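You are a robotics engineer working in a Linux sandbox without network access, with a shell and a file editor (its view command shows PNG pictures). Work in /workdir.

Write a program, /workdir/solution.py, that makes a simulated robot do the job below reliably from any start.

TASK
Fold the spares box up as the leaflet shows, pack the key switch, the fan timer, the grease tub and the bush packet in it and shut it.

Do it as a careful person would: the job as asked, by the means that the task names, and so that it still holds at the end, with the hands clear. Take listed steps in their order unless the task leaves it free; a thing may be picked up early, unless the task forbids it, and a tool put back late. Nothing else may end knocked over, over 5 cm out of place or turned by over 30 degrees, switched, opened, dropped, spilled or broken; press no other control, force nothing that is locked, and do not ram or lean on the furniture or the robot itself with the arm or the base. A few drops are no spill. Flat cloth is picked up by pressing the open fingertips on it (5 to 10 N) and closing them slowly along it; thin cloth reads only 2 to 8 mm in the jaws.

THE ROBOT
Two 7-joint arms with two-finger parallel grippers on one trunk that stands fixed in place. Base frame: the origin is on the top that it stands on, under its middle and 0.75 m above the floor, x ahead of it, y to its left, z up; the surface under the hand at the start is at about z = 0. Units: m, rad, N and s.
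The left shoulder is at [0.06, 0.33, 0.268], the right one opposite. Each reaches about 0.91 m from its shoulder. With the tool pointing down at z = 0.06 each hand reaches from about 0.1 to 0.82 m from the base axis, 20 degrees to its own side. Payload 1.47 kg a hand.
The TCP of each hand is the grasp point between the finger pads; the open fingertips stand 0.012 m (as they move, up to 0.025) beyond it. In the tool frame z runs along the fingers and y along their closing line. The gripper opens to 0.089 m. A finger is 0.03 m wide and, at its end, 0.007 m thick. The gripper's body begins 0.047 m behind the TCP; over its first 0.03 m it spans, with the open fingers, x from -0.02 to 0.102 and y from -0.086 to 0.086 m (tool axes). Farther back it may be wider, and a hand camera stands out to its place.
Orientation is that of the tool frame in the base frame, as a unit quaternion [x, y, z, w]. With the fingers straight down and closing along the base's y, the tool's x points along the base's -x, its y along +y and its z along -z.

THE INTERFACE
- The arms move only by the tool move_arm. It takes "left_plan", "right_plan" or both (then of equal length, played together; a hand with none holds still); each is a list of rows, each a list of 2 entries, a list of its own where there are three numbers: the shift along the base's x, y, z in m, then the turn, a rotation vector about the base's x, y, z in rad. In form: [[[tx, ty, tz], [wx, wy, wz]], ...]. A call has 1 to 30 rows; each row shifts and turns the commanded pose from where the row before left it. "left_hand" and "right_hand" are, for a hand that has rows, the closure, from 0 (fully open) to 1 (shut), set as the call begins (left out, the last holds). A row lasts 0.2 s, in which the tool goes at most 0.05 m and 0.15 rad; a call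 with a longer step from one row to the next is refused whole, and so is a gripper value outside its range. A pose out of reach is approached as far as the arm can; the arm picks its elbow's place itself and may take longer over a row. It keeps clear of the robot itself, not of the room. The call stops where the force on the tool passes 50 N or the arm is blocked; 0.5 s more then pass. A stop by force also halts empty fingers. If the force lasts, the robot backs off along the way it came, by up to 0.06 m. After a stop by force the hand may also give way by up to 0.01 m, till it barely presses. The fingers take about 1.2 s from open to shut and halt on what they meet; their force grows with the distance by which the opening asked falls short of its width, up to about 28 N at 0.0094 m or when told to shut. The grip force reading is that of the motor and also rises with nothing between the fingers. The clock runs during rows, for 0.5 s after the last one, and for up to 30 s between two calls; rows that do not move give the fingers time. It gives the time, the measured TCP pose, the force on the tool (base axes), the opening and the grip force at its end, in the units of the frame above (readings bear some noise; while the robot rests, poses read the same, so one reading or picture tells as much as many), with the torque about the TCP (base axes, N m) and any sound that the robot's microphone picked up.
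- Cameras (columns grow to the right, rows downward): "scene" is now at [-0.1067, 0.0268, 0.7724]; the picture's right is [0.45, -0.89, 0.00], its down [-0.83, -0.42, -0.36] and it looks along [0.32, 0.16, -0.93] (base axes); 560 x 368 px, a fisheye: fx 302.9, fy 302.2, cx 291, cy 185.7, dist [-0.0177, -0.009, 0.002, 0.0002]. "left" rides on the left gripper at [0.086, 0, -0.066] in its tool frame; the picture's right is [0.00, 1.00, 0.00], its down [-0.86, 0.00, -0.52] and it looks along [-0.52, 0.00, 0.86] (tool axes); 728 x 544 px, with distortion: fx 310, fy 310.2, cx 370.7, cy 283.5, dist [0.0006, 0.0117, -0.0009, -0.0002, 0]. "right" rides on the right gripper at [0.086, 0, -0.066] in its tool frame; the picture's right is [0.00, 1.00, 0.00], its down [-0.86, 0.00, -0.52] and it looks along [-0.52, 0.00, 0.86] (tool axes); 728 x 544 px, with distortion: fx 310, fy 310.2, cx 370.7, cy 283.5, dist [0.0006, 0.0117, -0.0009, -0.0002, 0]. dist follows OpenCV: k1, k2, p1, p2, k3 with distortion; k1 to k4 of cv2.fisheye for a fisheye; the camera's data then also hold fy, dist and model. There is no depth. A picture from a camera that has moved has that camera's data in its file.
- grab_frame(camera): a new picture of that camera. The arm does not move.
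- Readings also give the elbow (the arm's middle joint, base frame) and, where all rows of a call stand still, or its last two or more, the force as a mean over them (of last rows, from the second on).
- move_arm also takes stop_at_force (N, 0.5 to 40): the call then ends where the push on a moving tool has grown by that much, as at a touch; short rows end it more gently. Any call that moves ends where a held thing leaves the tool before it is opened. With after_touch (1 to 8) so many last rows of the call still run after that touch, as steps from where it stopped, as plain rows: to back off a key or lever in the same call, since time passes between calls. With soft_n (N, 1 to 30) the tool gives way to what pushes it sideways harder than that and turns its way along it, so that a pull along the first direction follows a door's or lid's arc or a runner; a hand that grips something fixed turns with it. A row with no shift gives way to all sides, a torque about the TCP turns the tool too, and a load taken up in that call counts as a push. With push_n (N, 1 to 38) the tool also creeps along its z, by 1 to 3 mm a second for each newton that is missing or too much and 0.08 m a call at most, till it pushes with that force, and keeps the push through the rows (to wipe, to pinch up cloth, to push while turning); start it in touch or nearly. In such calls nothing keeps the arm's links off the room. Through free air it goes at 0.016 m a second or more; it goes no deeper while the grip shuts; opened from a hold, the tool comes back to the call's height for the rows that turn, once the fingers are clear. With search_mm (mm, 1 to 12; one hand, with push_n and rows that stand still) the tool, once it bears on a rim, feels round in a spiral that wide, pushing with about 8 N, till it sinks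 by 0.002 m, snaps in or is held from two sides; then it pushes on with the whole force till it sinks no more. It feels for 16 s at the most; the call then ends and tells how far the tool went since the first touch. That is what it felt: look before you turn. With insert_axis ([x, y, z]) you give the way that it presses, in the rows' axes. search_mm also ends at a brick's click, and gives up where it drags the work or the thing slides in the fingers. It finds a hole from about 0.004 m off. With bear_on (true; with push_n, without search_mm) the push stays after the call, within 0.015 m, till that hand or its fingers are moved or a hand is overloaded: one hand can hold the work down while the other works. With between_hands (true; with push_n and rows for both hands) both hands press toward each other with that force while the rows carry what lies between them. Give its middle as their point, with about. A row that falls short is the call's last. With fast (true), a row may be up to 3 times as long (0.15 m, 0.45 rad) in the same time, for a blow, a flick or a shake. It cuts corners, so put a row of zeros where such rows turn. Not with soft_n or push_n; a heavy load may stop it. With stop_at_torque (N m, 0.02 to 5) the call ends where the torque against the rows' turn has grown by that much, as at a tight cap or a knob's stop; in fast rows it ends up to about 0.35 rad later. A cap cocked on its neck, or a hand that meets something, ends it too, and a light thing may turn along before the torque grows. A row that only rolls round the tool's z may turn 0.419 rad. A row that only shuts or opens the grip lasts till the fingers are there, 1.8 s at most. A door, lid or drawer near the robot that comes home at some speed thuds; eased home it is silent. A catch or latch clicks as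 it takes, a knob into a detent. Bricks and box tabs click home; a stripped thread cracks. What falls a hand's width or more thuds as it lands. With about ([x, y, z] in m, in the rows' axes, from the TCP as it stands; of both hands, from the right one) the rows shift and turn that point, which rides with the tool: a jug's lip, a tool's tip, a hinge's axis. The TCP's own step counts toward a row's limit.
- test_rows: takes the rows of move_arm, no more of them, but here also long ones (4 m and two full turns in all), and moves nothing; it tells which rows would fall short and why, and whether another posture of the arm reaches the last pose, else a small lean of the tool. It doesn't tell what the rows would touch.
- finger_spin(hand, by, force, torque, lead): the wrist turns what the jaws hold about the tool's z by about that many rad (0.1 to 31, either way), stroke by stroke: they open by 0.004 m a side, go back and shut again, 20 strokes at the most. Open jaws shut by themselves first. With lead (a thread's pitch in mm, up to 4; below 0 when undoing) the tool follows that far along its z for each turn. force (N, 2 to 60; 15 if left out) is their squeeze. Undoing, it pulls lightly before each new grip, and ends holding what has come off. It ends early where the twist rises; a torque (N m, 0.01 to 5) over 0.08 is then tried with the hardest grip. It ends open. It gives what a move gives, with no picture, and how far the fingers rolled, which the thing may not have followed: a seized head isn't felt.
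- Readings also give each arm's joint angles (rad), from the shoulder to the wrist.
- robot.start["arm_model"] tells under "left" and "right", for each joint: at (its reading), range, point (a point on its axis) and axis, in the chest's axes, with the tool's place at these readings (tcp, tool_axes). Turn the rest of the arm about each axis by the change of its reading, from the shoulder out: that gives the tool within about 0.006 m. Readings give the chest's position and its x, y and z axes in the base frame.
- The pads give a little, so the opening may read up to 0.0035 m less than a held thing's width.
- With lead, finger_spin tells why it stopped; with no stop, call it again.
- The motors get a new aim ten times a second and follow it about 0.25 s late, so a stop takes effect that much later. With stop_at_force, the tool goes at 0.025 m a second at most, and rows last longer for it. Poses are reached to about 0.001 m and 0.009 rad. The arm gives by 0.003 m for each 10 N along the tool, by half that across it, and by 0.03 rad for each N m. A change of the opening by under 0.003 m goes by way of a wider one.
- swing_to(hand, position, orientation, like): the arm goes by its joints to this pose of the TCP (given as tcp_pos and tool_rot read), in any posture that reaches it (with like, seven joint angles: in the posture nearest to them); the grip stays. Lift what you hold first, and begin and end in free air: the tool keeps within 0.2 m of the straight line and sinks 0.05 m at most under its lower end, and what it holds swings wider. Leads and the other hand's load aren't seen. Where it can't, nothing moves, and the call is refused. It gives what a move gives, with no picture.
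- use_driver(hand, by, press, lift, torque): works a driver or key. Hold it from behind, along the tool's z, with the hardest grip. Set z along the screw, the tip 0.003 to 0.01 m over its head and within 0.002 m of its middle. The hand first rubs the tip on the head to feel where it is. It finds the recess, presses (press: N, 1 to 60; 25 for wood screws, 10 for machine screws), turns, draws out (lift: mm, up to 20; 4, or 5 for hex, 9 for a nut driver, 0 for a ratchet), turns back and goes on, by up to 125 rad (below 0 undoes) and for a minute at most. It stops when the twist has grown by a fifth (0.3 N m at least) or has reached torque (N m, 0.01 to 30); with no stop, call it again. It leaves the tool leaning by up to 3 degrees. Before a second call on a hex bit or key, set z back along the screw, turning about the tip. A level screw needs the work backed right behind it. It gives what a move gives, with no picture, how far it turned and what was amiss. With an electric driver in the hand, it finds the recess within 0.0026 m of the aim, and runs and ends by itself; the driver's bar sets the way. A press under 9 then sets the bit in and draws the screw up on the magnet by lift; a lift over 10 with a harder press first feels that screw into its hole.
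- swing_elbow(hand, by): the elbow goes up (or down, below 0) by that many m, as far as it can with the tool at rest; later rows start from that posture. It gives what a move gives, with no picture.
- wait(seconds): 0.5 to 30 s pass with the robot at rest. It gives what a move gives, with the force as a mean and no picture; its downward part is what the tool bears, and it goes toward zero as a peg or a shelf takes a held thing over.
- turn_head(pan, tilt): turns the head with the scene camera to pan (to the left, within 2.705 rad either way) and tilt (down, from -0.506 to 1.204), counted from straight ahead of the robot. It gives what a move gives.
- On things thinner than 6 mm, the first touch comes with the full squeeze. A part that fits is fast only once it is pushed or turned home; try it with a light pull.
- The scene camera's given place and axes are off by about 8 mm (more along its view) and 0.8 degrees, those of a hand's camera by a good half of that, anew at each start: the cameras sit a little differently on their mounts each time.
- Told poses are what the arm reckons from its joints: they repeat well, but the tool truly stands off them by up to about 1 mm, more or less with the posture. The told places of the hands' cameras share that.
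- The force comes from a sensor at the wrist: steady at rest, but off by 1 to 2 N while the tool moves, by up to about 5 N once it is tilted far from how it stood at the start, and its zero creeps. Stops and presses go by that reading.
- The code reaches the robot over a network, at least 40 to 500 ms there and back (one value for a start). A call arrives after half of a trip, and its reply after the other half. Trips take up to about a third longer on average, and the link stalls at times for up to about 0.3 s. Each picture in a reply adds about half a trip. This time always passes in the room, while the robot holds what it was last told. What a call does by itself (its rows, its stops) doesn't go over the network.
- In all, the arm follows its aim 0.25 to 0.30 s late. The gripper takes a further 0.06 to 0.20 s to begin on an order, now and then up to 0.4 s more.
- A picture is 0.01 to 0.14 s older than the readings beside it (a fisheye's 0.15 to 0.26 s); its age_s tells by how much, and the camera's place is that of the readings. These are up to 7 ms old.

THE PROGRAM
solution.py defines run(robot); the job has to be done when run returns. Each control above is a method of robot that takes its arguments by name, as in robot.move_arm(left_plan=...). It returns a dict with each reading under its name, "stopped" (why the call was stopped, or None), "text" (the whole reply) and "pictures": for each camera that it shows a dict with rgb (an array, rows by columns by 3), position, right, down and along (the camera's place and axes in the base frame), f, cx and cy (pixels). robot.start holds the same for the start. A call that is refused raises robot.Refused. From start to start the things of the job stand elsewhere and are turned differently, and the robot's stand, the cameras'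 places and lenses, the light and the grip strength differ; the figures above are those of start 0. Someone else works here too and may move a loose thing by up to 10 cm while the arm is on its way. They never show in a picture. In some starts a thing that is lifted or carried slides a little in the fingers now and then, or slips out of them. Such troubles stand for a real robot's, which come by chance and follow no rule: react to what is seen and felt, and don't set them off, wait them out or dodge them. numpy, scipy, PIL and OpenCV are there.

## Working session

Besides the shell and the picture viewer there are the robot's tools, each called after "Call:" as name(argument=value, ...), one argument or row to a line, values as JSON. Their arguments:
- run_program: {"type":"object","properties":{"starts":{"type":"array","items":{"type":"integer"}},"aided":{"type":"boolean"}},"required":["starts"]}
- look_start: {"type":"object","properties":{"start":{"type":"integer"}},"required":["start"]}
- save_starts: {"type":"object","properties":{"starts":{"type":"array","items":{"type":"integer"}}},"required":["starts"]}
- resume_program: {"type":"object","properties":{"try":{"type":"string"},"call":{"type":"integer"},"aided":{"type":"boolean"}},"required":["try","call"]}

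Start 0 reads:
clock: 0.0
left_tcp_pos: [0.3917, 0.2477, 0.2983]
left_tool_rot: [-0.002, 1.0, 0.001, 0.002]
left_contact_force: [0.0, 0.0, 0.0]
left_moment: [0.0, 0.0, 0.0]
left_width: 0.0888
left_grip_force: 0.0
left_joint angles: [1.403, -0.801, -0.82, 2.248, -0.557, 1.517, -2.344]
left_elbow: [0.067, 0.5189, 0.4981]
right_tcp_pos: [0.4526, -0.094, 0.2367]
right_tool_rot: [-0.001, 1.0, 0.0, -0.001]
right_contact_force: [0.0, 0.0, 0.0]
right_moment: [0.0, 0.0, 0.0]
right_width: 0.0888
right_grip_force: 0.1
right_joint angles: [0.501, -0.042, 0.038, 2.063, 0.003, 1.122, -2.604]
right_elbow: [0.095, -0.3089, 0.5629]
chest position: [-0.0001, 0.0, 0.268]
chest axes: [[1.0, 0.0004, 0.0], [-0.0004, 1.0, 0.0], [0.0, 0.0, 1.0]]
head pan, tilt: [0.464, 1.201]
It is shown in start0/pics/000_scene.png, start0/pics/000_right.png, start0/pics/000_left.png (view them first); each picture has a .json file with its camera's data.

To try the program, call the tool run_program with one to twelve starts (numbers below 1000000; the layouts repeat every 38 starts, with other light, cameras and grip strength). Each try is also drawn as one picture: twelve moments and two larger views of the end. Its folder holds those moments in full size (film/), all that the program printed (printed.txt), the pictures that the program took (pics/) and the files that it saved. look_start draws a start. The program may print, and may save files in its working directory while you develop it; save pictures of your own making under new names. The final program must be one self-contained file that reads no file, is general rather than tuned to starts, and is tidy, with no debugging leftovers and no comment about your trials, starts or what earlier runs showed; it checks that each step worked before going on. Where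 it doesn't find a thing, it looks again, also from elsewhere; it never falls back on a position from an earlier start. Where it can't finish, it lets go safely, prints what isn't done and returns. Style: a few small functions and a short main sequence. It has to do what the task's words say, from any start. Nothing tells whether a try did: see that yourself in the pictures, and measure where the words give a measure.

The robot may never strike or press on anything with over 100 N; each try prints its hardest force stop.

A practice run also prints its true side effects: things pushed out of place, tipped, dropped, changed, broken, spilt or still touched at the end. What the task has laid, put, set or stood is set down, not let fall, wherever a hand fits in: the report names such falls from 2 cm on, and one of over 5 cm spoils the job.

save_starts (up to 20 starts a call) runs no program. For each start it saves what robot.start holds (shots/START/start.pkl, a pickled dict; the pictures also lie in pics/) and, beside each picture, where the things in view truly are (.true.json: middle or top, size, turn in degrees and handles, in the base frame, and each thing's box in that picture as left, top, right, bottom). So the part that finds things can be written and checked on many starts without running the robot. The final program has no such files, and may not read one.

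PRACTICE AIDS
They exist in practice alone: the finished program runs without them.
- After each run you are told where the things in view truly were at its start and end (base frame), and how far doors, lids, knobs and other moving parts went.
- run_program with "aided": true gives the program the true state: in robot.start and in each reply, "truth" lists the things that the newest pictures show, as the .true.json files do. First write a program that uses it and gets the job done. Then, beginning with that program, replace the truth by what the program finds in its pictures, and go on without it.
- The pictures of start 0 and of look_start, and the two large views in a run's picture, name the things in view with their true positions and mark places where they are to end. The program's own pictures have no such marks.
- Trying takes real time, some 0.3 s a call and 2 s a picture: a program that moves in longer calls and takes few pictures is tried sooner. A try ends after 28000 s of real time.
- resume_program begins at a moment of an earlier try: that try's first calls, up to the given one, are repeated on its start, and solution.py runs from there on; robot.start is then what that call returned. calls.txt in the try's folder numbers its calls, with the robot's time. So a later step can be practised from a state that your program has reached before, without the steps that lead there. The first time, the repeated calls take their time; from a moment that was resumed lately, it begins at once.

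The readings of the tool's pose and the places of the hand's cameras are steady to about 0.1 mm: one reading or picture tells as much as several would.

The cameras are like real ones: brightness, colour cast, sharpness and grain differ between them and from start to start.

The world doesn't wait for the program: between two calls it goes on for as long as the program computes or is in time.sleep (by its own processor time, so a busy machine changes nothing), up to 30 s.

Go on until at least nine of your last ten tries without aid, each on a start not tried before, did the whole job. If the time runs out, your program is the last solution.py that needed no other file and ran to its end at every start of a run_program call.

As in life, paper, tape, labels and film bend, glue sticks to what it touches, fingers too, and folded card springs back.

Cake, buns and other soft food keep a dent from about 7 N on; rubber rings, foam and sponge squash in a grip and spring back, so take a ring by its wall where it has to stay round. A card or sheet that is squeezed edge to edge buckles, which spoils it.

```bash
cd /workdir; ls -laR . | head -50; cat start0/pics/*.json; nproc; free -g; python3 -c "import cv2, scipy, numpy; print(cv2.__version__, scipy.__version__, numpy.__version__)"; pip list 2>/dev/null
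```

```text
.:
total 16
drwxr-xr-x  4 agent agent 4096 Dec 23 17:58 .
drwxr-xr-x 22 root  root  4096 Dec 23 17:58 ..
drwxr-xr-x  2 agent agent 4096 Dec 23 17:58 pics
drwxr-xr-x  3 agent agent 4096 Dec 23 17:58 start0

./pics:
total 8
drwxr-xr-x 2 agent agent 4096 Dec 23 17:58 .
drwxr-xr-x 4 agent agent 4096 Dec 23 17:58 ..

./start0:
total 12
drwxr-xr-x 3 agent agent 4096 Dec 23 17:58 .
drwxr-xr-x 4 agent agent 4096 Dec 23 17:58 ..
drwxr-xr-x 2 agent agent 4096 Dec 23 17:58 pics

./start0/pics:
total 1220
drwxr-xr-x 2 agent agent   4096 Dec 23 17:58 .
drwxr-xr-x 3 agent agent   4096 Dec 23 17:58 ..
-rw-r--r-- 1 agent agent    274 Jan  1  1970 000_left.json
-rw-r--r-- 1 agent agent 456782 Jan  1  1970 000_left.png
-rw-r--r-- 1 agent agent    276 Jan  1  1970 000_right.json
-rw-r--r-- 1 agent agent 470797 Jan  1  1970 000_right.png
-rw-r--r-- 1 agent agent    272 Jan  1  1970 000_scene.json
-rw-r--r-- 1 agent agent 295649 Jan  1  1970 000_scene.png
{"position": [0.3039, 0.2478, 0.3644], "right": [-0.0018, 1.0, 0.0014], "down": [0.8537, 0.0009, 0.5207], "along": [0.5207, 0.0021, -0.8537], "f": 310.0, "cx": 370.7, "cy": 283.5, "fy": 310.2, "dist": [0.0006, 0.0117, -0.0009, -0.0002, 0], "model": "radial", "age_s": 0.031}{"position": [0.3661, -0.0939, 0.303], "right": [0.0003, 1.0, -0.0002], "down": [0.8562, -0.0001, 0.5166], "along": [0.5166, -0.0004, -0.8562], "f": 310.0, "cx": 370.7, "cy": 283.5, "fy": 310.2, "dist": [0.0006, 0.0117, -0.0009, -0.0002, 0], "model": "radial", "age_s": 0.019}{"position": [-0.1067, 0.0268, 0.7724], "right": [0.4488, -0.8936, 0.0], "down": [-0.8329, -0.4183, -0.3624], "along": [0.3238, 0.1626, -0.932], "f": 302.9, "cx": 291.0, "cy": 185.7, "fy": 302.2, "dist": [-0.0177, -0.009, 0.002, 0.0002], "model": "fisheye", "age_s": 0.19}2
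               total        used        free      shared  buff/cache   available
Mem:               3           0           3           0           0           3
Swap:              0           0           0
4.12.0 1.16.1 2.3.5
```

View /workdir/start0/pics/000_scene.png

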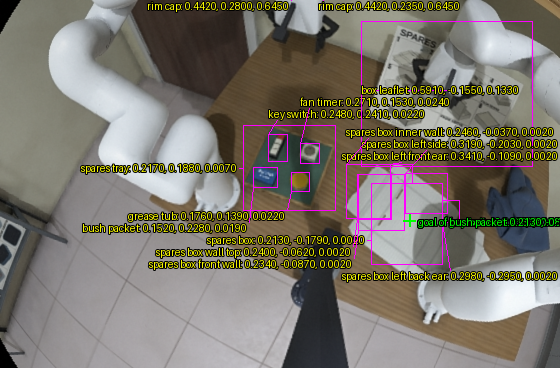

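View /workdir/start0/pics/000_right.png

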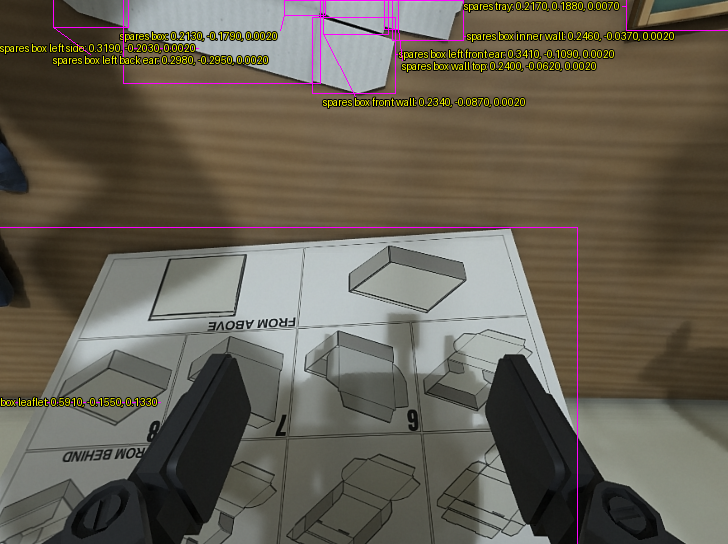

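View /workdir/start0/pics/000_left.png

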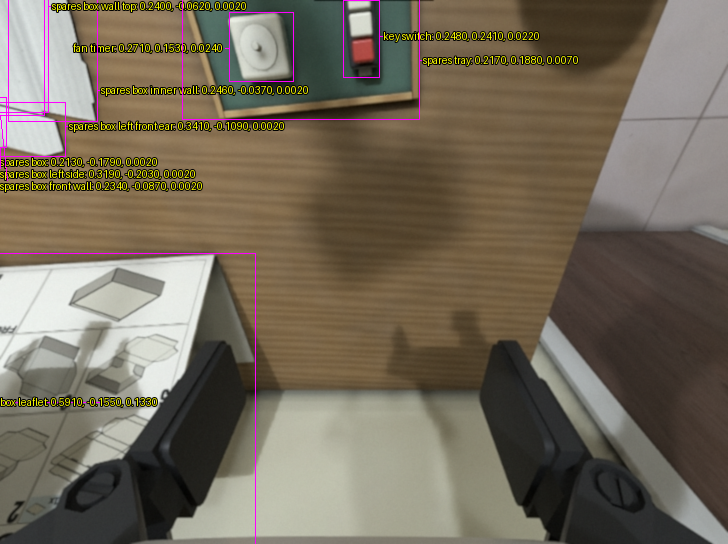

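Call:
save_starts(
  starts=[0,1,2,3,4,5,6,7,8,9,10,11,12,13,14,15,16,17,18,19],
)

```text
shots/0: start.pkl, pics/000_scene.true.json, pics/000_right.true.json, pics/000_left.true.json
shots/1: start.pkl, pics/000_scene.true.json, pics/000_right.true.json, pics/000_left.true.json
shots/2: start.pkl, pics/000_scene.true.json, pics/000_right.true.json, pics/000_left.true.json
shots/3: start.pkl, pics/000_scene.true.json, pics/000_right.true.json, pics/000_left.true.json
shots/4: start.pkl, pics/000_scene.true.json, pics/000_right.true.json, pics/000_left.true.json
shots/5: start.pkl, pics/000_scene.true.json, pics/000_right.true.json, pics/000_left.true.json
shots/6: start.pkl, pics/000_scene.true.json, pics/000_right.true.json, pics/000_left.true.json
shots/7: start.pkl, pics/000_scene.true.json, pics/000_right.true.json, pics/000_left.true.json
shots/8: start.pkl, pics/000_scene.true.json, pics/000_right.true.json, pics/000_left.true.json
shots/9: start.pkl, pics/000_scene.true.json, pics/000_right.true.json, pics/000_left.true.json
shots/10: start.pkl, pics/000_scene.true.json, pics/000_right.true.json, pics/000_left.true.json
shots/11: start.pkl, pics/000_scene.true.json, pics/000_right.true.json, pics/000_left.true.json
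shots/12: start.pkl, pics/000_scene.true.json, pics/000_right.true.json, pics/000_left.true.json
shots/13: start.pkl, pics/000_scene.true.json, pics/000_right.true.json, pics/000_left.true.json
shots/14: start.pkl, pics/000_scene.true.json, pics/000_right.true.json, pics/000_left.true.json
shots/15: start.pkl, pics/000_scene.true.json, pics/000_right.true.json, pics/000_left.true.json
shots/16: start.pkl, pics/000_scene.true.json, pics/000_right.true.json, pics/000_left.true.json
shots/17: start.pkl, pics/000_scene.true.json, pics/000_right.true.json, pics/000_left.true.json
shots/18: start.pkl, pics/000_scene.true.json, pics/000_right.true.json, pics/000_left.true.json
shots/19: start.pkl, pics/000_scene.true.json, pics/000_right.true.json, pics/000_left.true.json
```

Call:
save_starts(
  starts=[20,21,22,23,24,25,26,27,28,29,30,31,32,33,34,35,36,37],
)

```text
shots/20: start.pkl, pics/000_scene.true.json, pics/000_right.true.json, pics/000_left.true.json
shots/21: start.pkl, pics/000_scene.true.json, pics/000_right.true.json, pics/000_left.true.json
shots/22: start.pkl, pics/000_scene.true.json, pics/000_right.true.json, pics/000_left.true.json
shots/23: start.pkl, pics/000_scene.true.json, pics/000_right.true.json, pics/000_left.true.json
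shots/24: start.pkl, pics/000_scene.true.json, pics/000_right.true.json, pics/000_left.true.json
shots/25: start.pkl, pics/000_scene.true.json, pics/000_right.true.json, pics/000_left.true.json
shots/26: start.pkl, pics/000_scene.true.json, pics/000_right.true.json, pics/000_left.true.json
shots/27: start.pkl, pics/000_scene.true.json, pics/000_right.true.json, pics/000_left.true.json
shots/28: start.pkl, pics/000_scene.true.json, pics/000_right.true.json, pics/000_left.true.json
shots/29: start.pkl, pics/000_scene.true.json, pics/000_right.true.json, pics/000_left.true.json
shots/30: start.pkl, pics/000_scene.true.json, pics/000_right.true.json, pics/000_left.true.json
shots/31: start.pkl, pics/000_scene.true.json, pics/000_right.true.json, pics/000_left.true.json
shots/32: start.pkl, pics/000_scene.true.json, pics/000_right.true.json, pics/000_left.true.json
shots/33: start.pkl, pics/000_scene.true.json, pics/000_right.true.json, pics/000_left.true.json
shots/34: start.pkl, pics/000_scene.true.json, pics/000_right.true.json, pics/000_left.true.json
shots/35: start.pkl, pics/000_scene.true.json, pics/000_right.true.json, pics/000_left.true.json
shots/36: start.pkl, pics/000_scene.true.json, pics/000_right.true.json, pics/000_left.true.json
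shots/37: start.pkl, pics/000_scene.true.json, pics/000_right.true.json, pics/000_left.true.json
```

```bash
cd /workdir; ls shots/0 shots/0/pics; cat shots/0/pics/000_scene.true.json; echo; python3 -c "
import pickle
d=pickle.load(open('shots/0/start.pkl','rb'))
for k,v in d.items():
    if k=='pictures':
        for c,p in v.items(): print(c,{a:(b if a!='rgb' else b.shape) for a,b in p.items()})
    else: print(k,':',v)
"
```

```text
shots/0:
pics
start.pkl

shots/0/pics:
000_left.json
000_left.png
000_left.true.json
000_right.json
000_right.png
000_right.true.json
000_scene.json
000_scene.png
000_scene.true.json
{"time_s": 0.0, "things": [{"name": "spares box", "centre": [0.213, -0.179, 0.002], "size": [0.173, 0.143, 0.003], "yaw": 167.0, "tilt": 0, "foot_top_z": [0.0, 0.003], "box": [371, 183, 442, 264]}, {"name": "key switch", "centre": [0.248, 0.241, 0.022], "size": [0.084, 0.026, 0.028], "yaw": -175.0, "tilt": 0, "foot_top_z": [0.008, 0.036], "box": [268, 134, 287, 161]}, {"name": "spares box inside", "top": [0.213, -0.18, 0.003], "size": [0.146, 0.106], "yaw": 167.0}, {"name": "fan timer", "centre": [0.271, 0.153, 0.024], "size": [0.044, 0.044, 0.032], "yaw": -175.0, "tilt": 0, "foot_top_z": [0.008, 0.04], "box": [300, 143, 319, 163]}, {"name": "grease tub", "centre": [0.176, 0.139, 0.022], "size": [0.046, 0.046, 0.028], "yaw": -175.0, "tilt": 0, "foot_top_z": [0.008, 0.036], "box": [291, 172, 309, 191]}, {"name": "bush packet", "centre": [0.152, 0.228, 0.019], "size": [0.056, 0.036, 0.022], "yaw": -85.0, "tilt": 0, "foot_top_z": [0.008, 0.03], "box": [253, 167, 277, 187]}, {"name": "box leaflet", "centre": [0.591, -0.155, 0.133], "size": [0.42, 0.193, 0.265], "yaw": -86.0, "tilt": 0, "foot_top_z": [0.0, 0.265], "box": [361, 21, 532, 166]}, {"name": "spares box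 left front ear", "centre": [0.341, -0.109, 0.002], "handles": [[0.337, -0.085, 0.002]], "moves": "turns", "axis": [0.97, -0.23, 0.0], "pivot": [0.335, -0.137, 0.002], "now": -0.0, "shut_open": [90.0, 0.0], "box": [390, 164, 412, 183]}, {"name": "spares box left side", "centre": [0.319, -0.203, 0.002], "moves": "turns", "axis": [-0.23, -0.97, 0.0], "pivot": [0.297, -0.198, 0.002], "now": 0.0, "shut_open": [90.0, 0.0], "box": [405, 173, 447, 213]}, {"name": "spares box inner wall", "centre": [0.246, -0.037, 0.002], "handles": [[0.249, -0.023, 0.002]], "moves": "turns", "axis": [0.97, -0.23, 0.0], "pivot": [0.241, -0.058, 0.002], "now": 0.0, "shut_open": [90.0, 0.0], "box": [346, 164, 390, 218]}, {"name": "spares box wall top", "centre": [0.24, -0.062, 0.002], "moves": "turns", "axis": [0.97, -0.23, 0.0], "pivot": [0.239, -0.065, 0.002], "now": -0.0, "shut_open": [90.0, 0.0], "box": [357, 174, 391, 219]}, {"name": "spares box front wall", "centre": [0.234, -0.087, 0.002], "moves": "turns", "axis": [0.97, -0.23, 0.0], "pivot": [0.229, -0.109, 0.002], "now": -0.0, "shut_open": [90.0, 0.0], "box": [358, 174, 404, 230]}, {"name": "spares tray", "centre": [0.217, 0.188, 0.007], "size": [0.2, 0.2, 0.013], "yaw": -175.0, "tilt": 0, "foot_top_z": [0.0, 0.013], "box": [243, 125, 335, 210]}, {"name": "spares box left back ear", "centre": [0.298, -0.295, 0.002], "handles": [[0.285, -0.311, 0.002]], "moves": "turns", "axis": [-0.97, 0.23, 0.0], "pivot": [0.304, -0.27, 0.002], "now": 0.0, "shut_open": [90.0, 0.0], "box": [442, 200, 459, 222]}, {"name": "rim cap", "centre": [0.442, 0.235, 0.645], "size": [0.014, 0.014, 0.014], "yaw": -90.0, "tilt": 0, "foot_top_z": [0.638, 0.652], "box": [318, -110, 328, -102]}, {"name": "rim cap", "centre": [0.442, 0.28, 0.645], "size": [0.014, 0.014,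 0.014], "yaw": -90.0, "tilt": 0, "foot_top_z": [0.638, 0.652], "box": [295, -113, 303, -105]}]}
stopped : None
text : clock: 0.0
left_tcp_pos: [0.3917, 0.2477, 0.2983]
left_tool_rot: [-0.002, 1.0, 0.001, 0.002]
left_contact_force: [0.0, 0.0, 0.0]
left_moment: [0.0, 0.0, 0.0]
left_width: 0.0888
left_grip_force: 0.0
left_joint angles: [1.403, -0.801, -0.82, 2.248, -0.557, 1.517, -2.344]
left_elbow: [0.067, 0.5189, 0.4981]
right_tcp_pos: [0.4526, -0.094, 0.2367]
right_tool_rot: [-0.001, 1.0, 0.0, -0.001]
right_contact_force: [0.0, 0.0, 0.0]
right_moment: [0.0, 0.0, 0.0]
right_width: 0.0888
right_grip_force: 0.1
right_joint angles: [0.501, -0.042, 0.038, 2.063, 0.003, 1.122, -2.604]
right_elbow: [0.095, -0.3089, 0.5629]
chest position: [-0.0001, 0.0, 0.268]
chest axes: [[1.0, 0.0004, 0.0], [-0.0004, 1.0, 0.0], [0.0, 0.0, 1.0]]
head pan, tilt: [0.464, 1.201]
clock : 0.0
left_tcp_pos : [0.3917, 0.2477, 0.2983]
left_tool_rot : [-0.002, 1.0, 0.001, 0.002]
left_contact_force : [0.0, 0.0, 0.0]
left_moment : [0.0, 0.0, 0.0]
left_width : 0.0888
left_grip_force : 0.0
left_joint angles : [1.403, -0.801, -0.82, 2.248, -0.557, 1.517, -2.344]
left_elbow : [0.067, 0.5189, 0.4981]
right_tcp_pos : [0.4526, -0.094, 0.2367]
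right_tool_rot : [-0.001, 1.0, 0.0, -0.001]
right_contact_force : [0.0, 0.0, 0.0]
right_moment : [0.0, 0.0, 0.0]
right_width : 0.0888
right_grip_force : 0.1
right_joint angles : [0.501, -0.042, 0.038, 2.063, 0.003, 1.122, -2.604]
right_elbow : [0.095, -0.3089, 0.5629]
chest position : [-0.0001, 0.0, 0.268]
chest axes : [[1.0, 0.0004, 0.0], [-0.0004, 1.0, 0.0], [0.0, 0.0, 1.0]]
head pan, tilt : [0.464, 1.201]
scene {'position': array([-0.1067,  0.0268,  0.7724]), 'right': array([ 0.4488, -0.8936,  0.    ]), 'down': array([-0.8329, -0.4183, -0.3624]), 'along': array([ 0.3238,  0.1626, -0.932 ]), 'f': 302.9, 'cx': 291.0, 'cy': 185.7, 'fy': 302.2, 'dist': array([-0.0177, -0.009 ,  0.002 ,  0.0002]), 'model': 'fisheye', 'age_s': 0.19, 'rgb': (368, 560, 3)}
right {'position': array([ 0.3661, -0.0939,  0.303 ]), 'right': array([ 3.e-04,  1.e+00, -2.e-04]), 'down': array([ 8.562e-01, -1.000e-04,  5.166e-01]), 'along': array([ 5.166e-01, -4.000e-04, -8.562e-01]), 'f': 310.0, 'cx': 370.7, 'cy': 283.5, 'fy': 310.2, 'dist': array([ 0.0006,  0.0117, -0.0009, -0.0002,  0.    ]), 'model': 'radial', 'age_s': 0.019, 'rgb': (544, 728, 3)}
left {'position': array([0.3039, 0.2478, 0.3644]), 'right': array([-0.0018,  1.    ,  0.0014]), 'down': array([0.8537, 0.0009, 0.5207]), 'along': array([ 0.5207,  0.0021, -0.8537]), 'f': 310.0, 'cx': 370.7, 'cy': 283.5, 'fy': 310.2, 'dist': array([ 0.0006,  0.0117, -0.0009, -0.0002,  0.    ]), 'model': 'radial', 'age_s': 0.031, 'rgb': (544, 728, 3)}
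arm_model : {'left': {'at': [1.40255, -0.80146, -0.81978, 2.24798, -0.55728, 1.51634, -2.34328], 'range': [[-3.05433, 3.05433], [-2.02458, 2.05949], [-3.05433, 3.05433], [-0.05236, 3.15905], [-3.05433, 3.05433], [-1.65806, 3.10669], [-3.05433, 3.05433]], 'point': [[0.06, 0.33, 0.0], [0.06, 0.33, 0.0], [0.0247, 0.5375, 0.2039], [0.0667, 0.5194, 0.2296], [0.3378, 0.3011, 0.277], [0.3378, 0.3011, 0.277], [0.3912, 0.2471, 0.18]], 'axis': [[0.0, 0.0, -1.0], [0.9859, 0.1675, 0.0], [0.1204, -0.7082, -0.6957], [0.5876, 0.6157, -0.5251], [-0.699, 0.7131, 0.0538], [0.7142, 0.6999, 0.0035], [-0.0029, -0.002, 1.0]], 'slides': [False, False, False, False, False, False, False], 'tcp': [0.3917, 0.2474, 0.0302], 'tool_axes': [[-1.0, -0.0028, -0.0029], [-0.0028, 1.0, 0.002], [0.0029, 0.002, -1.0]]}, 'right': {'at': [0.50073, -0.04136, 0.03892, 2.06246, 0.00314, 1.12207, -2.60403], 'range': [[-3.05433, 3.05433], [-2.02458, 2.05949], [-3.05433, 3.05433], [-0.05236, 3.15905], [-3.05433, 3.05433], [-1.65806, 3.10669], [-3.05433, 3.05433]], 'point': [[0.06, -0.33, 0.0], [0.06, -0.33, 0.0], [0.0494, -0.3358, 0.2928], [0.0944, -0.3089, 0.295], [0.3879, -0.1332, 0.2157], [0.3879, -0.1332, 0.2157], [0.453, -0.0942, 0.1185]], 'axis': [[0.0, 0.0, 1.0], [-0.4801, 0.8772, 0.0], [-0.0362, -0.0198, 0.9991], [-0.5138, 0.8579, -0.0016], [0.7728, 0.462, -0.4352], [-0.5126, 0.8586, 0.0013], [-0.002, 0.0003, -1.0]], 'slides': [False, False, False, False, False, False, False], 'tcp': [0.4527, -0.0942, -0.0313], 'tool_axes': [[-1.0, -0.0007, 0.002], [-0.0007, 1.0, 0.0003], [-0.002, 0.0003, -1.0]]}}
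```

```bash
cd /workdir; python3 -c "
import json,glob
for s in range(38):
    T={}
    for c in ['left','right','scene']:
        for t in json.load(open(f'shots/{s}/pics/000_{c}.true.json'))['things']:
            T[t['name']]=t
    b=T.get('spares box'); tr=T.get('spares tray'); l=T.get('box leaflet')
    print(s,'box',b['centre'],b['size'],b['yaw'],'ins',T.get('spares box inside',{}).get('size'),'tray',tr and (tr['centre'],tr['size'],tr['yaw']),'leaf',l and (l['centre'],l['yaw']))
    print('     ',[(n,t.get('centre'),t.get('size'),t.get('yaw')) for n,t in T.items() if not n.startswith('spares') and n not in('box leaflet','rim cap')])
"
python3 -c "
from PIL import Image
ims=[Image.open(f'/workdir/shots/{s}/pics/000_scene.png') for s in range(38)]
for k in range(4):
    W=Image.new('RGB',(560*3,368*4))
    for i,im in enumerate(ims[k*12:k*12+12]): W.paste(im,((i%3)*560,(i//3)*368))
    W.save(f'/tmp/m{k}.png')
"
```

```text
0 box [0.213, -0.179, 0.002] [0.173, 0.143, 0.003] 167.0 ins [0.146, 0.106] tray ([0.217, 0.188, 0.007], [0.2, 0.2, 0.013], -175.0) leaf ([0.591, -0.155, 0.133], -86.0)
      [('key switch', [0.248, 0.241, 0.022], [0.084, 0.026, 0.028], -175.0), ('fan timer', [0.271, 0.153, 0.024], [0.044, 0.044, 0.032], -175.0), ('grease tub', [0.176, 0.139, 0.022], [0.046, 0.046, 0.028], -175.0), ('bush packet', [0.152, 0.228, 0.019], [0.056, 0.036, 0.022], -85.0)]
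1 box [0.203, 0.147, 0.002] [0.173, 0.143, 0.003] 160.0 ins [0.146, 0.106] tray ([0.209, 0.567, 0.007], [0.2, 0.2, 0.013], -81.0) leaf ([0.58, 0.241, 0.133], -90.0)
      [('key switch', [0.154, 0.594, 0.022], [0.084, 0.026, 0.028], -81.0), ('fan timer', [0.241, 0.622, 0.024], [0.044, 0.044, 0.032], -81.0), ('grease tub', [0.26, 0.529, 0.022], [0.046, 0.046, 0.028], -81.0), ('bush packet', [0.173, 0.499, 0.019], [0.056, 0.036, 0.022], 9.0), ('fan vane', [0.442, 0.14, 0.655], [0.076, 0.052, 0.022], 0.0), ('spinner nut', [0.522, 0.125, 0.649], [0.03, 0.03, 0.022], -90.0)]
2 box [0.274, -0.196, 0.002] [0.173, 0.143, 0.003] 178.0 ins [0.146, 0.106] tray ([0.294, 0.168, 0.007], [0.2, 0.2, 0.013], -137.0) leaf None
      [('key switch', [0.286, 0.229, 0.022], [0.084, 0.026, 0.028], -137.0), ('fan timer', [0.358, 0.173, 0.024], [0.044, 0.044, 0.032], -137.0), ('grease tub', [0.291, 0.105, 0.022], [0.046, 0.046, 0.028], -137.0), ('bush packet', [0.218, 0.159, 0.019], [0.056, 0.036, 0.022], -47.0), ('fan vane', [0.442, -0.19, 0.655], [0.076, 0.052, 0.022], 0.0)]
3 box [0.221, -0.109, 0.002] [0.173, 0.143, 0.003] 142.0 ins [0.146, 0.106] tray ([0.279, 0.298, 0.007], [0.2, 0.2, 0.013], 168.0) leaf ([0.577, -0.153, 0.133], -88.0)
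      [('key switch', [0.323, 0.34, 0.022], [0.084, 0.026, 0.028], 168.0), ('fan timer', [0.319, 0.249, 0.024], [0.044, 0.044, 0.032], 168.0), ('grease tub', [0.225, 0.264, 0.022], [0.046, 0.046, 0.028], 168.0), ('bush packet', [0.228, 0.356, 0.019], [0.056, 0.036, 0.022], -102.0), ('fan vane', [0.442, -0.09, 0.655], [0.076, 0.052, 0.022], 0.0)]
4 box [0.211, 0.158, 0.002] [0.173, 0.143, 0.003] 138.0 ins [0.146, 0.106] tray ([0.24, 0.599, 0.007], [0.2, 0.2, 0.013], -153.0) leaf ([0.575, 0.168, 0.133], -99.0)
      [('key switch', [0.248, 0.66, 0.022], [0.084, 0.026, 0.028], -153.0), ('fan timer', [0.303, 0.587, 0.024], [0.044, 0.044, 0.032], -153.0), ('grease tub', [0.22, 0.539, 0.022], [0.046, 0.046, 0.028], -153.0), ('bush packet', [0.164, 0.611, 0.019], [0.056, 0.036, 0.022], -63.0), ('fan vane', [0.442, 0.14, 0.655], [0.076, 0.052, 0.022], 0.0)]
5 box [0.232, -0.153, 0.002] [0.173, 0.143, 0.003] 97.0 ins [0.146, 0.106] tray None leaf ([0.601, -0.04, 0.133], -85.0)
      [('key switch', [0.275, 0.174, 0.022], [0.084, 0.026, 0.028], 161.0), ('fan timer', [0.26, 0.084, 0.024], [0.044, 0.044, 0.032], 161.0), ('grease tub', [0.168, 0.11, 0.022], [0.046, 0.046, 0.028], 161.0), ('bush packet', [0.181, 0.201, 0.019], [0.056, 0.036, 0.022], -109.0), ('fan vane', [0.442, -0.02, 0.655], [0.076, 0.052, 0.022], 0.0)]
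6 box [0.257, -0.278, 0.002] [0.173, 0.143, 0.003] 127.0 ins [0.146, 0.106] tray ([0.213, 0.12, 0.007], [0.2, 0.2, 0.013], 70.0) leaf ([0.589, -0.277, 0.133], -95.0)
      [('key switch', [0.248, 0.07, 0.022], [0.084, 0.026, 0.028], 70.0), ('fan timer', [0.158, 0.086, 0.024], [0.044, 0.044, 0.032], 70.0), ('grease tub', [0.186, 0.178, 0.022], [0.046, 0.046, 0.028], 70.0), ('bush packet', [0.276, 0.163, 0.019], [0.056, 0.036, 0.022], 160.0)]
7 box [0.192, -0.145, 0.002] [0.173, 0.143, 0.003] -100.0 ins [0.146, 0.106] tray ([0.292, 0.277, 0.007], [0.2, 0.2, 0.013], -163.0) leaf ([0.607, -0.035, 0.133], -92.0)
      [('key switch', [0.311, 0.335, 0.022], [0.084, 0.026, 0.028], -163.0), ('fan timer', [0.351, 0.253, 0.024], [0.044, 0.044, 0.032], -163.0), ('grease tub', [0.262, 0.221, 0.022], [0.046, 0.046, 0.028], -163.0), ('bush packet', [0.219, 0.302, 0.019], [0.056, 0.036, 0.022], -73.0), ('fan head tray', [0.56, -0.02, 0.645], [0.86, 0.34, 0.029], -90.0)]
8 box [0.224, -0.205, 0.002] [0.173, 0.143, 0.003] 161.0 ins [0.146, 0.106] tray ([0.283, 0.206, 0.007], [0.2, 0.2, 0.013], -82.0) leaf ([0.601, -0.227, 0.133], -86.0)
      [('key switch', [0.228, 0.234, 0.022], [0.084, 0.026, 0.028], -82.0), ('fan timer', [0.315, 0.261, 0.024], [0.044, 0.044, 0.032], -82.0), ('grease tub', [0.334, 0.168, 0.022], [0.046, 0.046, 0.028], -82.0), ('bush packet', [0.247, 0.138, 0.019], [0.056, 0.036, 0.022], 8.0)]
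9 box [0.197, -0.093, 0.002] [0.173, 0.143, 0.003] -55.0 ins [0.146, 0.106] tray ([0.279, 0.332, 0.007], [0.2, 0.2, 0.013], 70.0) leaf ([0.597, 0.117, 0.133], -92.0)
      [('key switch', [0.314, 0.282, 0.022], [0.084, 0.026, 0.028], 70.0), ('fan timer', [0.224, 0.299, 0.024], [0.044, 0.044, 0.032], 70.0), ('grease tub', [0.252, 0.39, 0.022], [0.046, 0.046, 0.028], 70.0), ('bush packet', [0.343, 0.375, 0.019], [0.056, 0.036, 0.022], 160.0), ('fan vane', [0.442, 0.01, 0.655], [0.076, 0.052, 0.022], 0.0)]
10 box [0.173, -0.137, 0.002] [0.173, 0.143, 0.003] -145.0 ins [0.146, 0.106] tray ([0.322, 0.187, 0.007], [0.2, 0.2, 0.013], -56.0) leaf ([0.607, -0.132, 0.133], -87.0)
      [('key switch', [0.261, 0.188, 0.022], [0.084, 0.026, 0.028], -56.0), ('fan timer', [0.327, 0.251, 0.024], [0.044, 0.044, 0.032], -56.0), ('grease tub', [0.385, 0.175, 0.022], [0.046, 0.046, 0.028], -56.0), ('bush packet', [0.32, 0.11, 0.019], [0.056, 0.036, 0.022], 34.0), ('fan vane', [0.442, 0.12, 0.655], [0.076, 0.052, 0.022], 0.0)]
11 box [0.167, -0.067, 0.002] [0.173, 0.143, 0.003] -118.0 ins [0.146, 0.106] tray ([0.308, 0.312, 0.007], [0.2, 0.2, 0.013], -47.0) leaf ([0.582, 0.031, 0.133], -92.0)
      [('key switch', [0.247, 0.303, 0.022], [0.084, 0.026, 0.028], -47.0), ('fan timer', [0.303, 0.376, 0.024], [0.044, 0.044, 0.032], -47.0), ('grease tub', [0.371, 0.31, 0.022], [0.046, 0.046, 0.028], -47.0), ('bush packet', [0.318, 0.236, 0.019], [0.056, 0.036, 0.022], 43.0), ('fan head tray', [0.56, 0.08, 0.645], [0.86, 0.34, 0.029], -90.0), ('fan vane', [0.442, 0.01, 0.655], [0.076, 0.052, 0.022], 0.0)]
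12 box [0.139, -0.176, 0.002] [0.173, 0.143, 0.003] -164.0 ins [0.146, 0.106] tray ([0.265, 0.19, 0.007], [0.2, 0.2, 0.013], 151.0) leaf ([0.604, -0.103, 0.133], -91.0)
      [('key switch', [0.32, 0.216, 0.022], [0.084, 0.026, 0.028], 151.0), ('fan timer', [0.289, 0.13, 0.024], [0.044, 0.044, 0.032], 151.0), ('grease tub', [0.204, 0.172, 0.022], [0.046, 0.046, 0.028], 151.0), ('bush packet', [0.233, 0.259, 0.019], [0.056, 0.036, 0.022], -119.0), ('fan vane', [0.442, -0.16, 0.655], [0.076, 0.052, 0.022], 0.0)]
13 box [0.207, 0.224, 0.002] [0.173, 0.143, 0.003] -176.0 ins [0.146, 0.106] tray ([0.253, 0.58, 0.007], [0.2, 0.2, 0.013], 129.0) leaf ([0.584, 0.1, 0.133], -82.0)
      [('key switch', [0.314, 0.584, 0.022], [0.084, 0.026, 0.028], 129.0), ('fan timer', [0.253, 0.516, 0.024], [0.044, 0.044, 0.032], 129.0), ('grease tub', [0.19, 0.587, 0.022], [0.046, 0.046, 0.028], 129.0), ('bush packet', [0.249, 0.657, 0.019], [0.056, 0.036, 0.022], -141.0), ('blue work shorts', [0.39, -0.255, 0.029], None, None), ('fan vane', [0.442, 0.21, 0.655], [0.076, 0.052, 0.022], 0.0)]
14 box [0.144, 0.127, 0.002] [0.173, 0.143, 0.003] -104.0 ins [0.146, 0.106] tray ([0.336, 0.501, 0.007], [0.2, 0.2, 0.013], 178.0) leaf ([0.591, 0.142, 0.133], -97.0)
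      [('key switch', [0.372, 0.55, 0.022], [0.084, 0.026, 0.028], 178.0), ('fan timer', [0.384, 0.46, 0.024], [0.044, 0.044, 0.032], 178.0), ('grease tub', [0.289, 0.458, 0.022], [0.046, 0.046, 0.028], 178.0), ('bush packet', [0.275, 0.548, 0.019], [0.056, 0.036, 0.022], -92.0)]
15 box [0.142, -0.171, 0.002] [0.173, 0.143, 0.003] -103.0 ins [0.146, 0.106] tray ([0.212, 0.103, 0.007], [0.2, 0.2, 0.013], 83.0) leaf ([0.623, -0.216, 0.133], -93.0)
      [('key switch', [0.258, 0.062, 0.022], [0.084, 0.026, 0.028], 83.0), ('fan timer', [0.167, 0.058, 0.024], [0.044, 0.044, 0.032], 83.0), ('grease tub', [0.173, 0.153, 0.022], [0.046, 0.046, 0.028], 83.0), ('bush packet', [0.264, 0.159, 0.019], [0.056, 0.036, 0.022], 173.0), ('fan vane', [0.442, -0.19, 0.655], [0.076, 0.052, 0.022], 0.0), ('spinner nut', [0.522, -0.275, 0.649], [0.03, 0.03, 0.022], -90.0)]
16 box [0.215, -0.279, 0.002] [0.173, 0.143, 0.003] -83.0 ins [0.146, 0.106] tray ([0.27, 0.165, 0.007], [0.2, 0.2, 0.013], 157.0) leaf ([0.614, -0.193, 0.133], -86.0)
      [('key switch', [0.322, 0.198, 0.022], [0.084, 0.026, 0.028], 157.0), ('fan timer', [0.301, 0.109, 0.024], [0.044, 0.044, 0.032], 157.0), ('grease tub', [0.211, 0.141, 0.022], [0.046, 0.046, 0.028], 157.0), ('bush packet', [0.23, 0.231, 0.019], [0.056, 0.036, 0.022], -113.0)]
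17 box [0.187, 0.155, 0.002] [0.173, 0.143, 0.003] -110.0 ins [0.146, 0.106] tray ([0.204, 0.607, 0.007], [0.2, 0.2, 0.013], -86.0) leaf ([0.611, 0.206, 0.133], -89.0)
      [('key switch', [0.152, 0.638, 0.022], [0.084, 0.026, 0.028], -86.0), ('fan timer', [0.241, 0.66, 0.024], [0.044, 0.044, 0.032], -86.0), ('grease tub', [0.253, 0.565, 0.022], [0.046, 0.046, 0.028], -86.0), ('bush packet', [0.164, 0.542, 0.019], [0.056, 0.036, 0.022], 4.0)]
18 box [0.23, -0.287, 0.002] [0.173, 0.143, 0.003] 111.0 ins [0.146, 0.106] tray ([0.273, 0.151, 0.007], [0.2, 0.2, 0.013], 18.0) leaf ([0.577, -0.17, 0.133], -97.0)
      [('key switch', [0.255, 0.093, 0.022], [0.084, 0.026, 0.028], 18.0), ('fan timer', [0.213, 0.174, 0.024], [0.044, 0.044, 0.032], 18.0), ('grease tub', [0.302, 0.208, 0.022], [0.046, 0.046, 0.028], 18.0), ('bush packet', [0.346, 0.128, 0.019], [0.056, 0.036, 0.022], 108.0)]
19 box [0.254, -0.165, 0.002] [0.173, 0.143, 0.003] 103.0 ins [0.146, 0.106] tray None leaf ([0.592, -0.134, 0.133], -79.0)
      [('key switch', [0.203, 0.142, 0.022], [0.084, 0.026, 0.028], -19.0), ('fan timer', [0.219, 0.232, 0.024], [0.044, 0.044, 0.032], -19.0), ('grease tub', [0.311, 0.205, 0.022], [0.046, 0.046, 0.028], -19.0), ('bush packet', [0.297, 0.114, 0.019], [0.056, 0.036, 0.022], 71.0)]
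20 box [0.208, 0.154, 0.002] [0.173, 0.143, 0.003] -175.0 ins [0.146, 0.106] tray ([0.211, 0.556, 0.007], [0.2, 0.2, 0.013], -3.0) leaf ([0.598, 0.246, 0.133], -94.0)
      [('key switch', [0.173, 0.508, 0.022], [0.084, 0.026, 0.028], -3.0), ('fan timer', [0.163, 0.599, 0.024], [0.044, 0.044, 0.032], -3.0), ('grease tub', [0.258, 0.599, 0.022], [0.046, 0.046, 0.028], -3.0), ('bush packet', [0.27, 0.508, 0.019], [0.056, 0.036, 0.022], 87.0), ('blue work shorts', [0.39, -0.255, 0.029], None, None)]
21 box [0.225, 0.11, 0.002] [0.173, 0.143, 0.003] -132.0 ins [0.146, 0.106] tray None leaf ([0.579, 0.194, 0.133], -82.0)
      [('key switch', [0.238, 0.579, 0.022], [0.084, 0.026, 0.028], -173.0), ('fan timer', [0.264, 0.492, 0.024], [0.044, 0.044, 0.032], -173.0), ('grease tub', [0.17, 0.476, 0.022], [0.046, 0.046, 0.028], -173.0), ('bush packet', [0.142, 0.563, 0.019], [0.056, 0.036, 0.022], -83.0), ('spinner nut', [0.522, 0.125, 0.649], [0.03, 0.03, 0.022], -90.0)]
22 box [0.228, -0.14, 0.002] [0.173, 0.143, 0.003] 114.0 ins [0.146, 0.106] tray ([0.204, 0.164, 0.007], [0.2, 0.2, 0.013], 94.0) leaf ([0.54, -0.076, 0.133], -88.0)
      [('key switch', [0.256, 0.132, 0.022], [0.084, 0.026, 0.028], 94.0), ('fan timer', [0.168, 0.111, 0.024], [0.044, 0.044, 0.032], 94.0), ('grease tub', [0.156, 0.206, 0.022], [0.046, 0.046, 0.028], 94.0), ('bush packet', [0.245, 0.229, 0.019], [0.056, 0.036, 0.022], -176.0), ('fan head tray', [0.51, -0.07, 0.645], [0.86, 0.34, 0.029], -90.0), ('fan vane', [0.392, -0.07, 0.655], [0.076, 0.052, 0.022], 0.0)]
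23 box [0.189, -0.158, 0.002] [0.173, 0.143, 0.003] -62.0 ins [0.146, 0.106] tray None leaf ([0.586, -0.001, 0.133], -83.0)
      [('key switch', [0.23, 0.217, 0.022], [0.084, 0.026, 0.028], 17.0), ('fan timer', [0.189, 0.299, 0.024], [0.044, 0.044, 0.032], 17.0), ('grease tub', [0.278, 0.332, 0.022], [0.046, 0.046, 0.028], 17.0), ('bush packet', [0.321, 0.251, 0.019], [0.056, 0.036, 0.022], 107.0), ('fan head tray', [0.56, -0.02, 0.645], [0.86, 0.34, 0.029], -90.0), ('fan vane', [0.442, -0.02, 0.655], [0.076, 0.052, 0.022], 0.0)]
24 box [0.21, -0.165, 0.002] [0.173, 0.143, 0.003] 121.0 ins [0.146, 0.106] tray None leaf ([0.603, -0.173, 0.133], -85.0)
      [('key switch', [0.215, 0.234, 0.022], [0.084, 0.026, 0.028], -106.0), ('fan timer', [0.306, 0.223, 0.024], [0.044, 0.044, 0.032], -106.0), ('grease tub', [0.284, 0.13, 0.022], [0.046, 0.046, 0.028], -106.0), ('bush packet', [0.193, 0.139, 0.019], [0.056, 0.036, 0.022], -16.0), ('fan vane', [0.442, -0.05, 0.655], [0.076, 0.052, 0.022], 0.0)]
25 box [0.215, 0.132, 0.002] [0.173, 0.143, 0.003] -38.0 ins [0.146, 0.106] tray ([0.192, 0.576, 0.007], [0.2, 0.2, 0.013], -109.0) leaf None
      [('key switch', [0.156, 0.625, 0.022], [0.084, 0.026, 0.028], -109.0), ('fan timer', [0.246, 0.61, 0.024], [0.044, 0.044, 0.032], -109.0), ('grease tub', [0.22, 0.518, 0.022], [0.046, 0.046, 0.028], -109.0), ('bush packet', [0.129, 0.532, 0.019], [0.056, 0.036, 0.022], -19.0), ('fan vane', [0.442, 0.14, 0.655], [0.076, 0.052, 0.022], 0.0)]
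26 box [0.179, -0.105, 0.002] [0.173, 0.143, 0.003] -61.0 ins [0.146, 0.106] tray None leaf ([0.595, -0.042, 0.133], -90.0)
      [('key switch', [0.197, 0.196, 0.022], [0.084, 0.026, 0.028], -6.0), ('fan timer', [0.191, 0.287, 0.024], [0.044, 0.044, 0.032], -6.0), ('grease tub', [0.286, 0.283, 0.022], [0.046, 0.046, 0.028], -6.0), ('bush packet', [0.294, 0.192, 0.019], [0.056, 0.036, 0.022], 84.0), ('fan head tray', [0.56, -0.02, 0.645], [0.86, 0.34, 0.029], -90.0), ('fan vane', [0.442, -0.02, 0.655], [0.076, 0.052, 0.022], 0.0)]
27 box [0.049, -0.157, 0.002] [0.173, 0.143, 0.003] -85.0 ins [0.146, 0.106] tray ([0.248, 0.161, 0.007], [0.2, 0.2, 0.013], 8.0) leaf ([0.544, -0.146, 0.133], -85.0)
      [('key switch', [0.22, 0.107, 0.022], [0.084, 0.026, 0.028], 8.0), ('fan timer', [0.193, 0.194, 0.024], [0.044, 0.044, 0.032], 8.0), ('grease tub', [0.287, 0.212, 0.022], [0.046, 0.046, 0.028], 8.0), ('bush packet', [0.315, 0.125, 0.019], [0.056, 0.036, 0.022], 98.0), ('fan head tray', [0.51, -0.07, 0.645], [0.86, 0.34, 0.029], -90.0)]
28 box [0.119, 0.163, 0.002] [0.173, 0.143, 0.003] -175.0 ins [0.146, 0.106] tray ([0.222, 0.593, 0.007], [0.2, 0.2, 0.013], -175.0) leaf ([0.59, 0.199, 0.133], -93.0)
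      [('key switch', [0.253, 0.646, 0.022], [0.084, 0.026, 0.028], -175.0), ('fan timer', [0.276, 0.557, 0.024], [0.044, 0.044, 0.032], -175.0), ('grease tub', [0.181, 0.544, 0.022], [0.046, 0.046, 0.028], -175.0), ('bush packet', [0.156, 0.632, 0.019], [0.056, 0.036, 0.022], -85.0), ('blue work shorts', [0.39, -0.255, 0.029], None, None)]
29 box [0.129, -0.16, 0.002] [0.173, 0.143, 0.003] -88.0 ins [0.146, 0.106] tray ([0.259, 0.136, 0.007], [0.2, 0.2, 0.013], 165.0) leaf ([0.535, -0.149, 0.133], -102.0)
      [('key switch', [0.305, 0.176, 0.022], [0.084, 0.026, 0.028], 165.0), ('fan timer', [0.297, 0.085, 0.024], [0.044, 0.044, 0.032], 165.0), ('grease tub', [0.204, 0.104, 0.022], [0.046, 0.046, 0.028], 165.0), ('bush packet', [0.21, 0.195, 0.019], [0.056, 0.036, 0.022], -105.0)]
30 box [0.284, -0.212, 0.002] [0.173, 0.143, 0.003] 164.0 ins [0.146, 0.106] tray ([0.31, 0.122, 0.007], [0.2, 0.2, 0.013], -91.0) leaf ([0.574, -0.271, 0.133], -101.0)
      [('key switch', [0.261, 0.158, 0.022], [0.084, 0.026, 0.028], -91.0), ('fan timer', [0.351, 0.172, 0.024], [0.044, 0.044, 0.032], -91.0), ('grease tub', [0.355, 0.077, 0.022], [0.046, 0.046, 0.028], -91.0), ('bush packet', [0.264, 0.061, 0.019], [0.056, 0.036, 0.022], -1.0), ('fan vane', [0.442, -0.26, 0.655], [0.076, 0.052, 0.022], 0.0)]
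31 box [0.165, -0.098, 0.002] [0.173, 0.143, 0.003] -119.0 ins [0.146, 0.106] tray ([0.246, 0.263, 0.007], [0.2, 0.2, 0.013], -178.0) leaf ([0.608, -0.017, 0.133], -90.0)
      [('key switch', [0.279, 0.314, 0.022], [0.084, 0.026, 0.028], -178.0), ('fan timer', [0.297, 0.225, 0.024], [0.044, 0.044, 0.032], -178.0), ('grease tub', [0.203, 0.217, 0.022], [0.046, 0.046, 0.028], -178.0), ('bush packet', [0.182, 0.306, 0.019], [0.056, 0.036, 0.022], -88.0), ('fan vane', [0.442, 0.05, 0.655], [0.076, 0.052, 0.022], 0.0)]
32 box [0.186, -0.155, 0.002] [0.173, 0.143, 0.003] -108.0 ins [0.146, 0.106] tray ([0.264, 0.15, 0.007], [0.2, 0.2, 0.013], 73.0) leaf ([0.595, -0.296, 0.133], -96.0)
      [('key switch', [0.301, 0.102, 0.022], [0.084, 0.026, 0.028], 73.0), ('fan timer', [0.211, 0.114, 0.024], [0.044, 0.044, 0.032], 73.0), ('grease tub', [0.234, 0.206, 0.022], [0.046, 0.046, 0.028], 73.0), ('bush packet', [0.325, 0.196, 0.019], [0.056, 0.036, 0.022], 163.0), ('fan vane', [0.442, -0.12, 0.655], [0.076, 0.052, 0.022], 0.0)]
33 box [0.23, -0.16, 0.002] [0.173, 0.143, 0.003] 149.0 ins [0.146, 0.106] tray ([0.233, 0.157, 0.007], [0.2, 0.2, 0.013], 13.0) leaf ([0.582, -0.213, 0.133], -89.0)
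      [('key switch', [0.211, 0.1, 0.022], [0.084, 0.026, 0.028], 13.0), ('fan timer', [0.175, 0.184, 0.024], [0.044, 0.044, 0.032], 13.0), ('grease tub', [0.266, 0.211, 0.022], [0.046, 0.046, 0.028], 13.0), ('bush packet', [0.304, 0.128, 0.019], [0.056, 0.036, 0.022], 103.0), ('fan head tray', [0.56, -0.07, 0.645], [0.86, 0.34, 0.029], -90.0), ('fan vane', [0.442, -0.14, 0.655], [0.076, 0.052, 0.022], 0.0)]
34 box [0.191, -0.11, 0.002] [0.173, 0.143, 0.003] -78.0 ins [0.146, 0.106] tray None leaf ([0.596, -0.24, 0.133], -99.0)
      [('key switch', [0.283, 0.133, 0.022], [0.084, 0.026, 0.028], 76.0), ('fan timer', [0.192, 0.14, 0.024], [0.044, 0.044, 0.032], 76.0), ('grease tub', [0.209, 0.233, 0.022], [0.046, 0.046, 0.028], 76.0), ('bush packet', [0.301, 0.229, 0.019], [0.056, 0.036, 0.022], 166.0), ('fan vane', [0.442, -0.12, 0.655], [0.076, 0.052, 0.022], 0.0)]
35 box [0.232, -0.148, 0.002] [0.173, 0.143, 0.003] 148.0 ins [0.146, 0.106] tray ([0.268, 0.188, 0.007], [0.2, 0.2, 0.013], -23.0) leaf ([0.59, 0.018, 0.133], -96.0)
      [('key switch', [0.216, 0.155, 0.022], [0.084, 0.026, 0.028], -23.0), ('fan timer', [0.237, 0.244, 0.024], [0.044, 0.044, 0.032], -23.0), ('grease tub', [0.327, 0.212, 0.022], [0.046, 0.046, 0.028], -23.0), ('bush packet', [0.308, 0.123, 0.019], [0.056, 0.036, 0.022], 67.0)]
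36 box [0.152, -0.157, 0.002] [0.173, 0.143, 0.003] -102.0 ins [0.146, 0.106] tray None leaf None
      [('key switch', [0.28, 0.251, 0.022], [0.084, 0.026, 0.028], -150.0), ('fan timer', [0.337, 0.18, 0.024], [0.044, 0.044, 0.032], -150.0), ('grease tub', [0.257, 0.129, 0.022], [0.046, 0.046, 0.028], -150.0), ('bush packet', [0.198, 0.199, 0.019], [0.056, 0.036, 0.022], -60.0), ('fan vane', [0.442, -0.12, 0.655], [0.076, 0.052, 0.022], 0.0), ('drive collar', [0.52, 0.035, 0.649], [0.019, 0.019, 0.006], -90.0)]
37 box [0.174, 0.121, 0.002] [0.173, 0.143, 0.003] -30.0 ins [0.146, 0.106] tray ([0.213, 0.611, 0.007], [0.2, 0.2, 0.013], -47.0) leaf ([0.581, 0.243, 0.133], -81.0)
      [('key switch', [0.153, 0.602, 0.022], [0.084, 0.026, 0.028], -47.0), ('fan timer', [0.208, 0.674, 0.024], [0.044, 0.044, 0.032], -47.0), ('grease tub', [0.277, 0.608, 0.022], [0.046, 0.046, 0.028], -47.0), ('bush packet', [0.222, 0.534, 0.019], [0.056, 0.036, 0.022], 43.0), ('blue work shorts', [0.39, -0.255, 0.029], None, None)]
```

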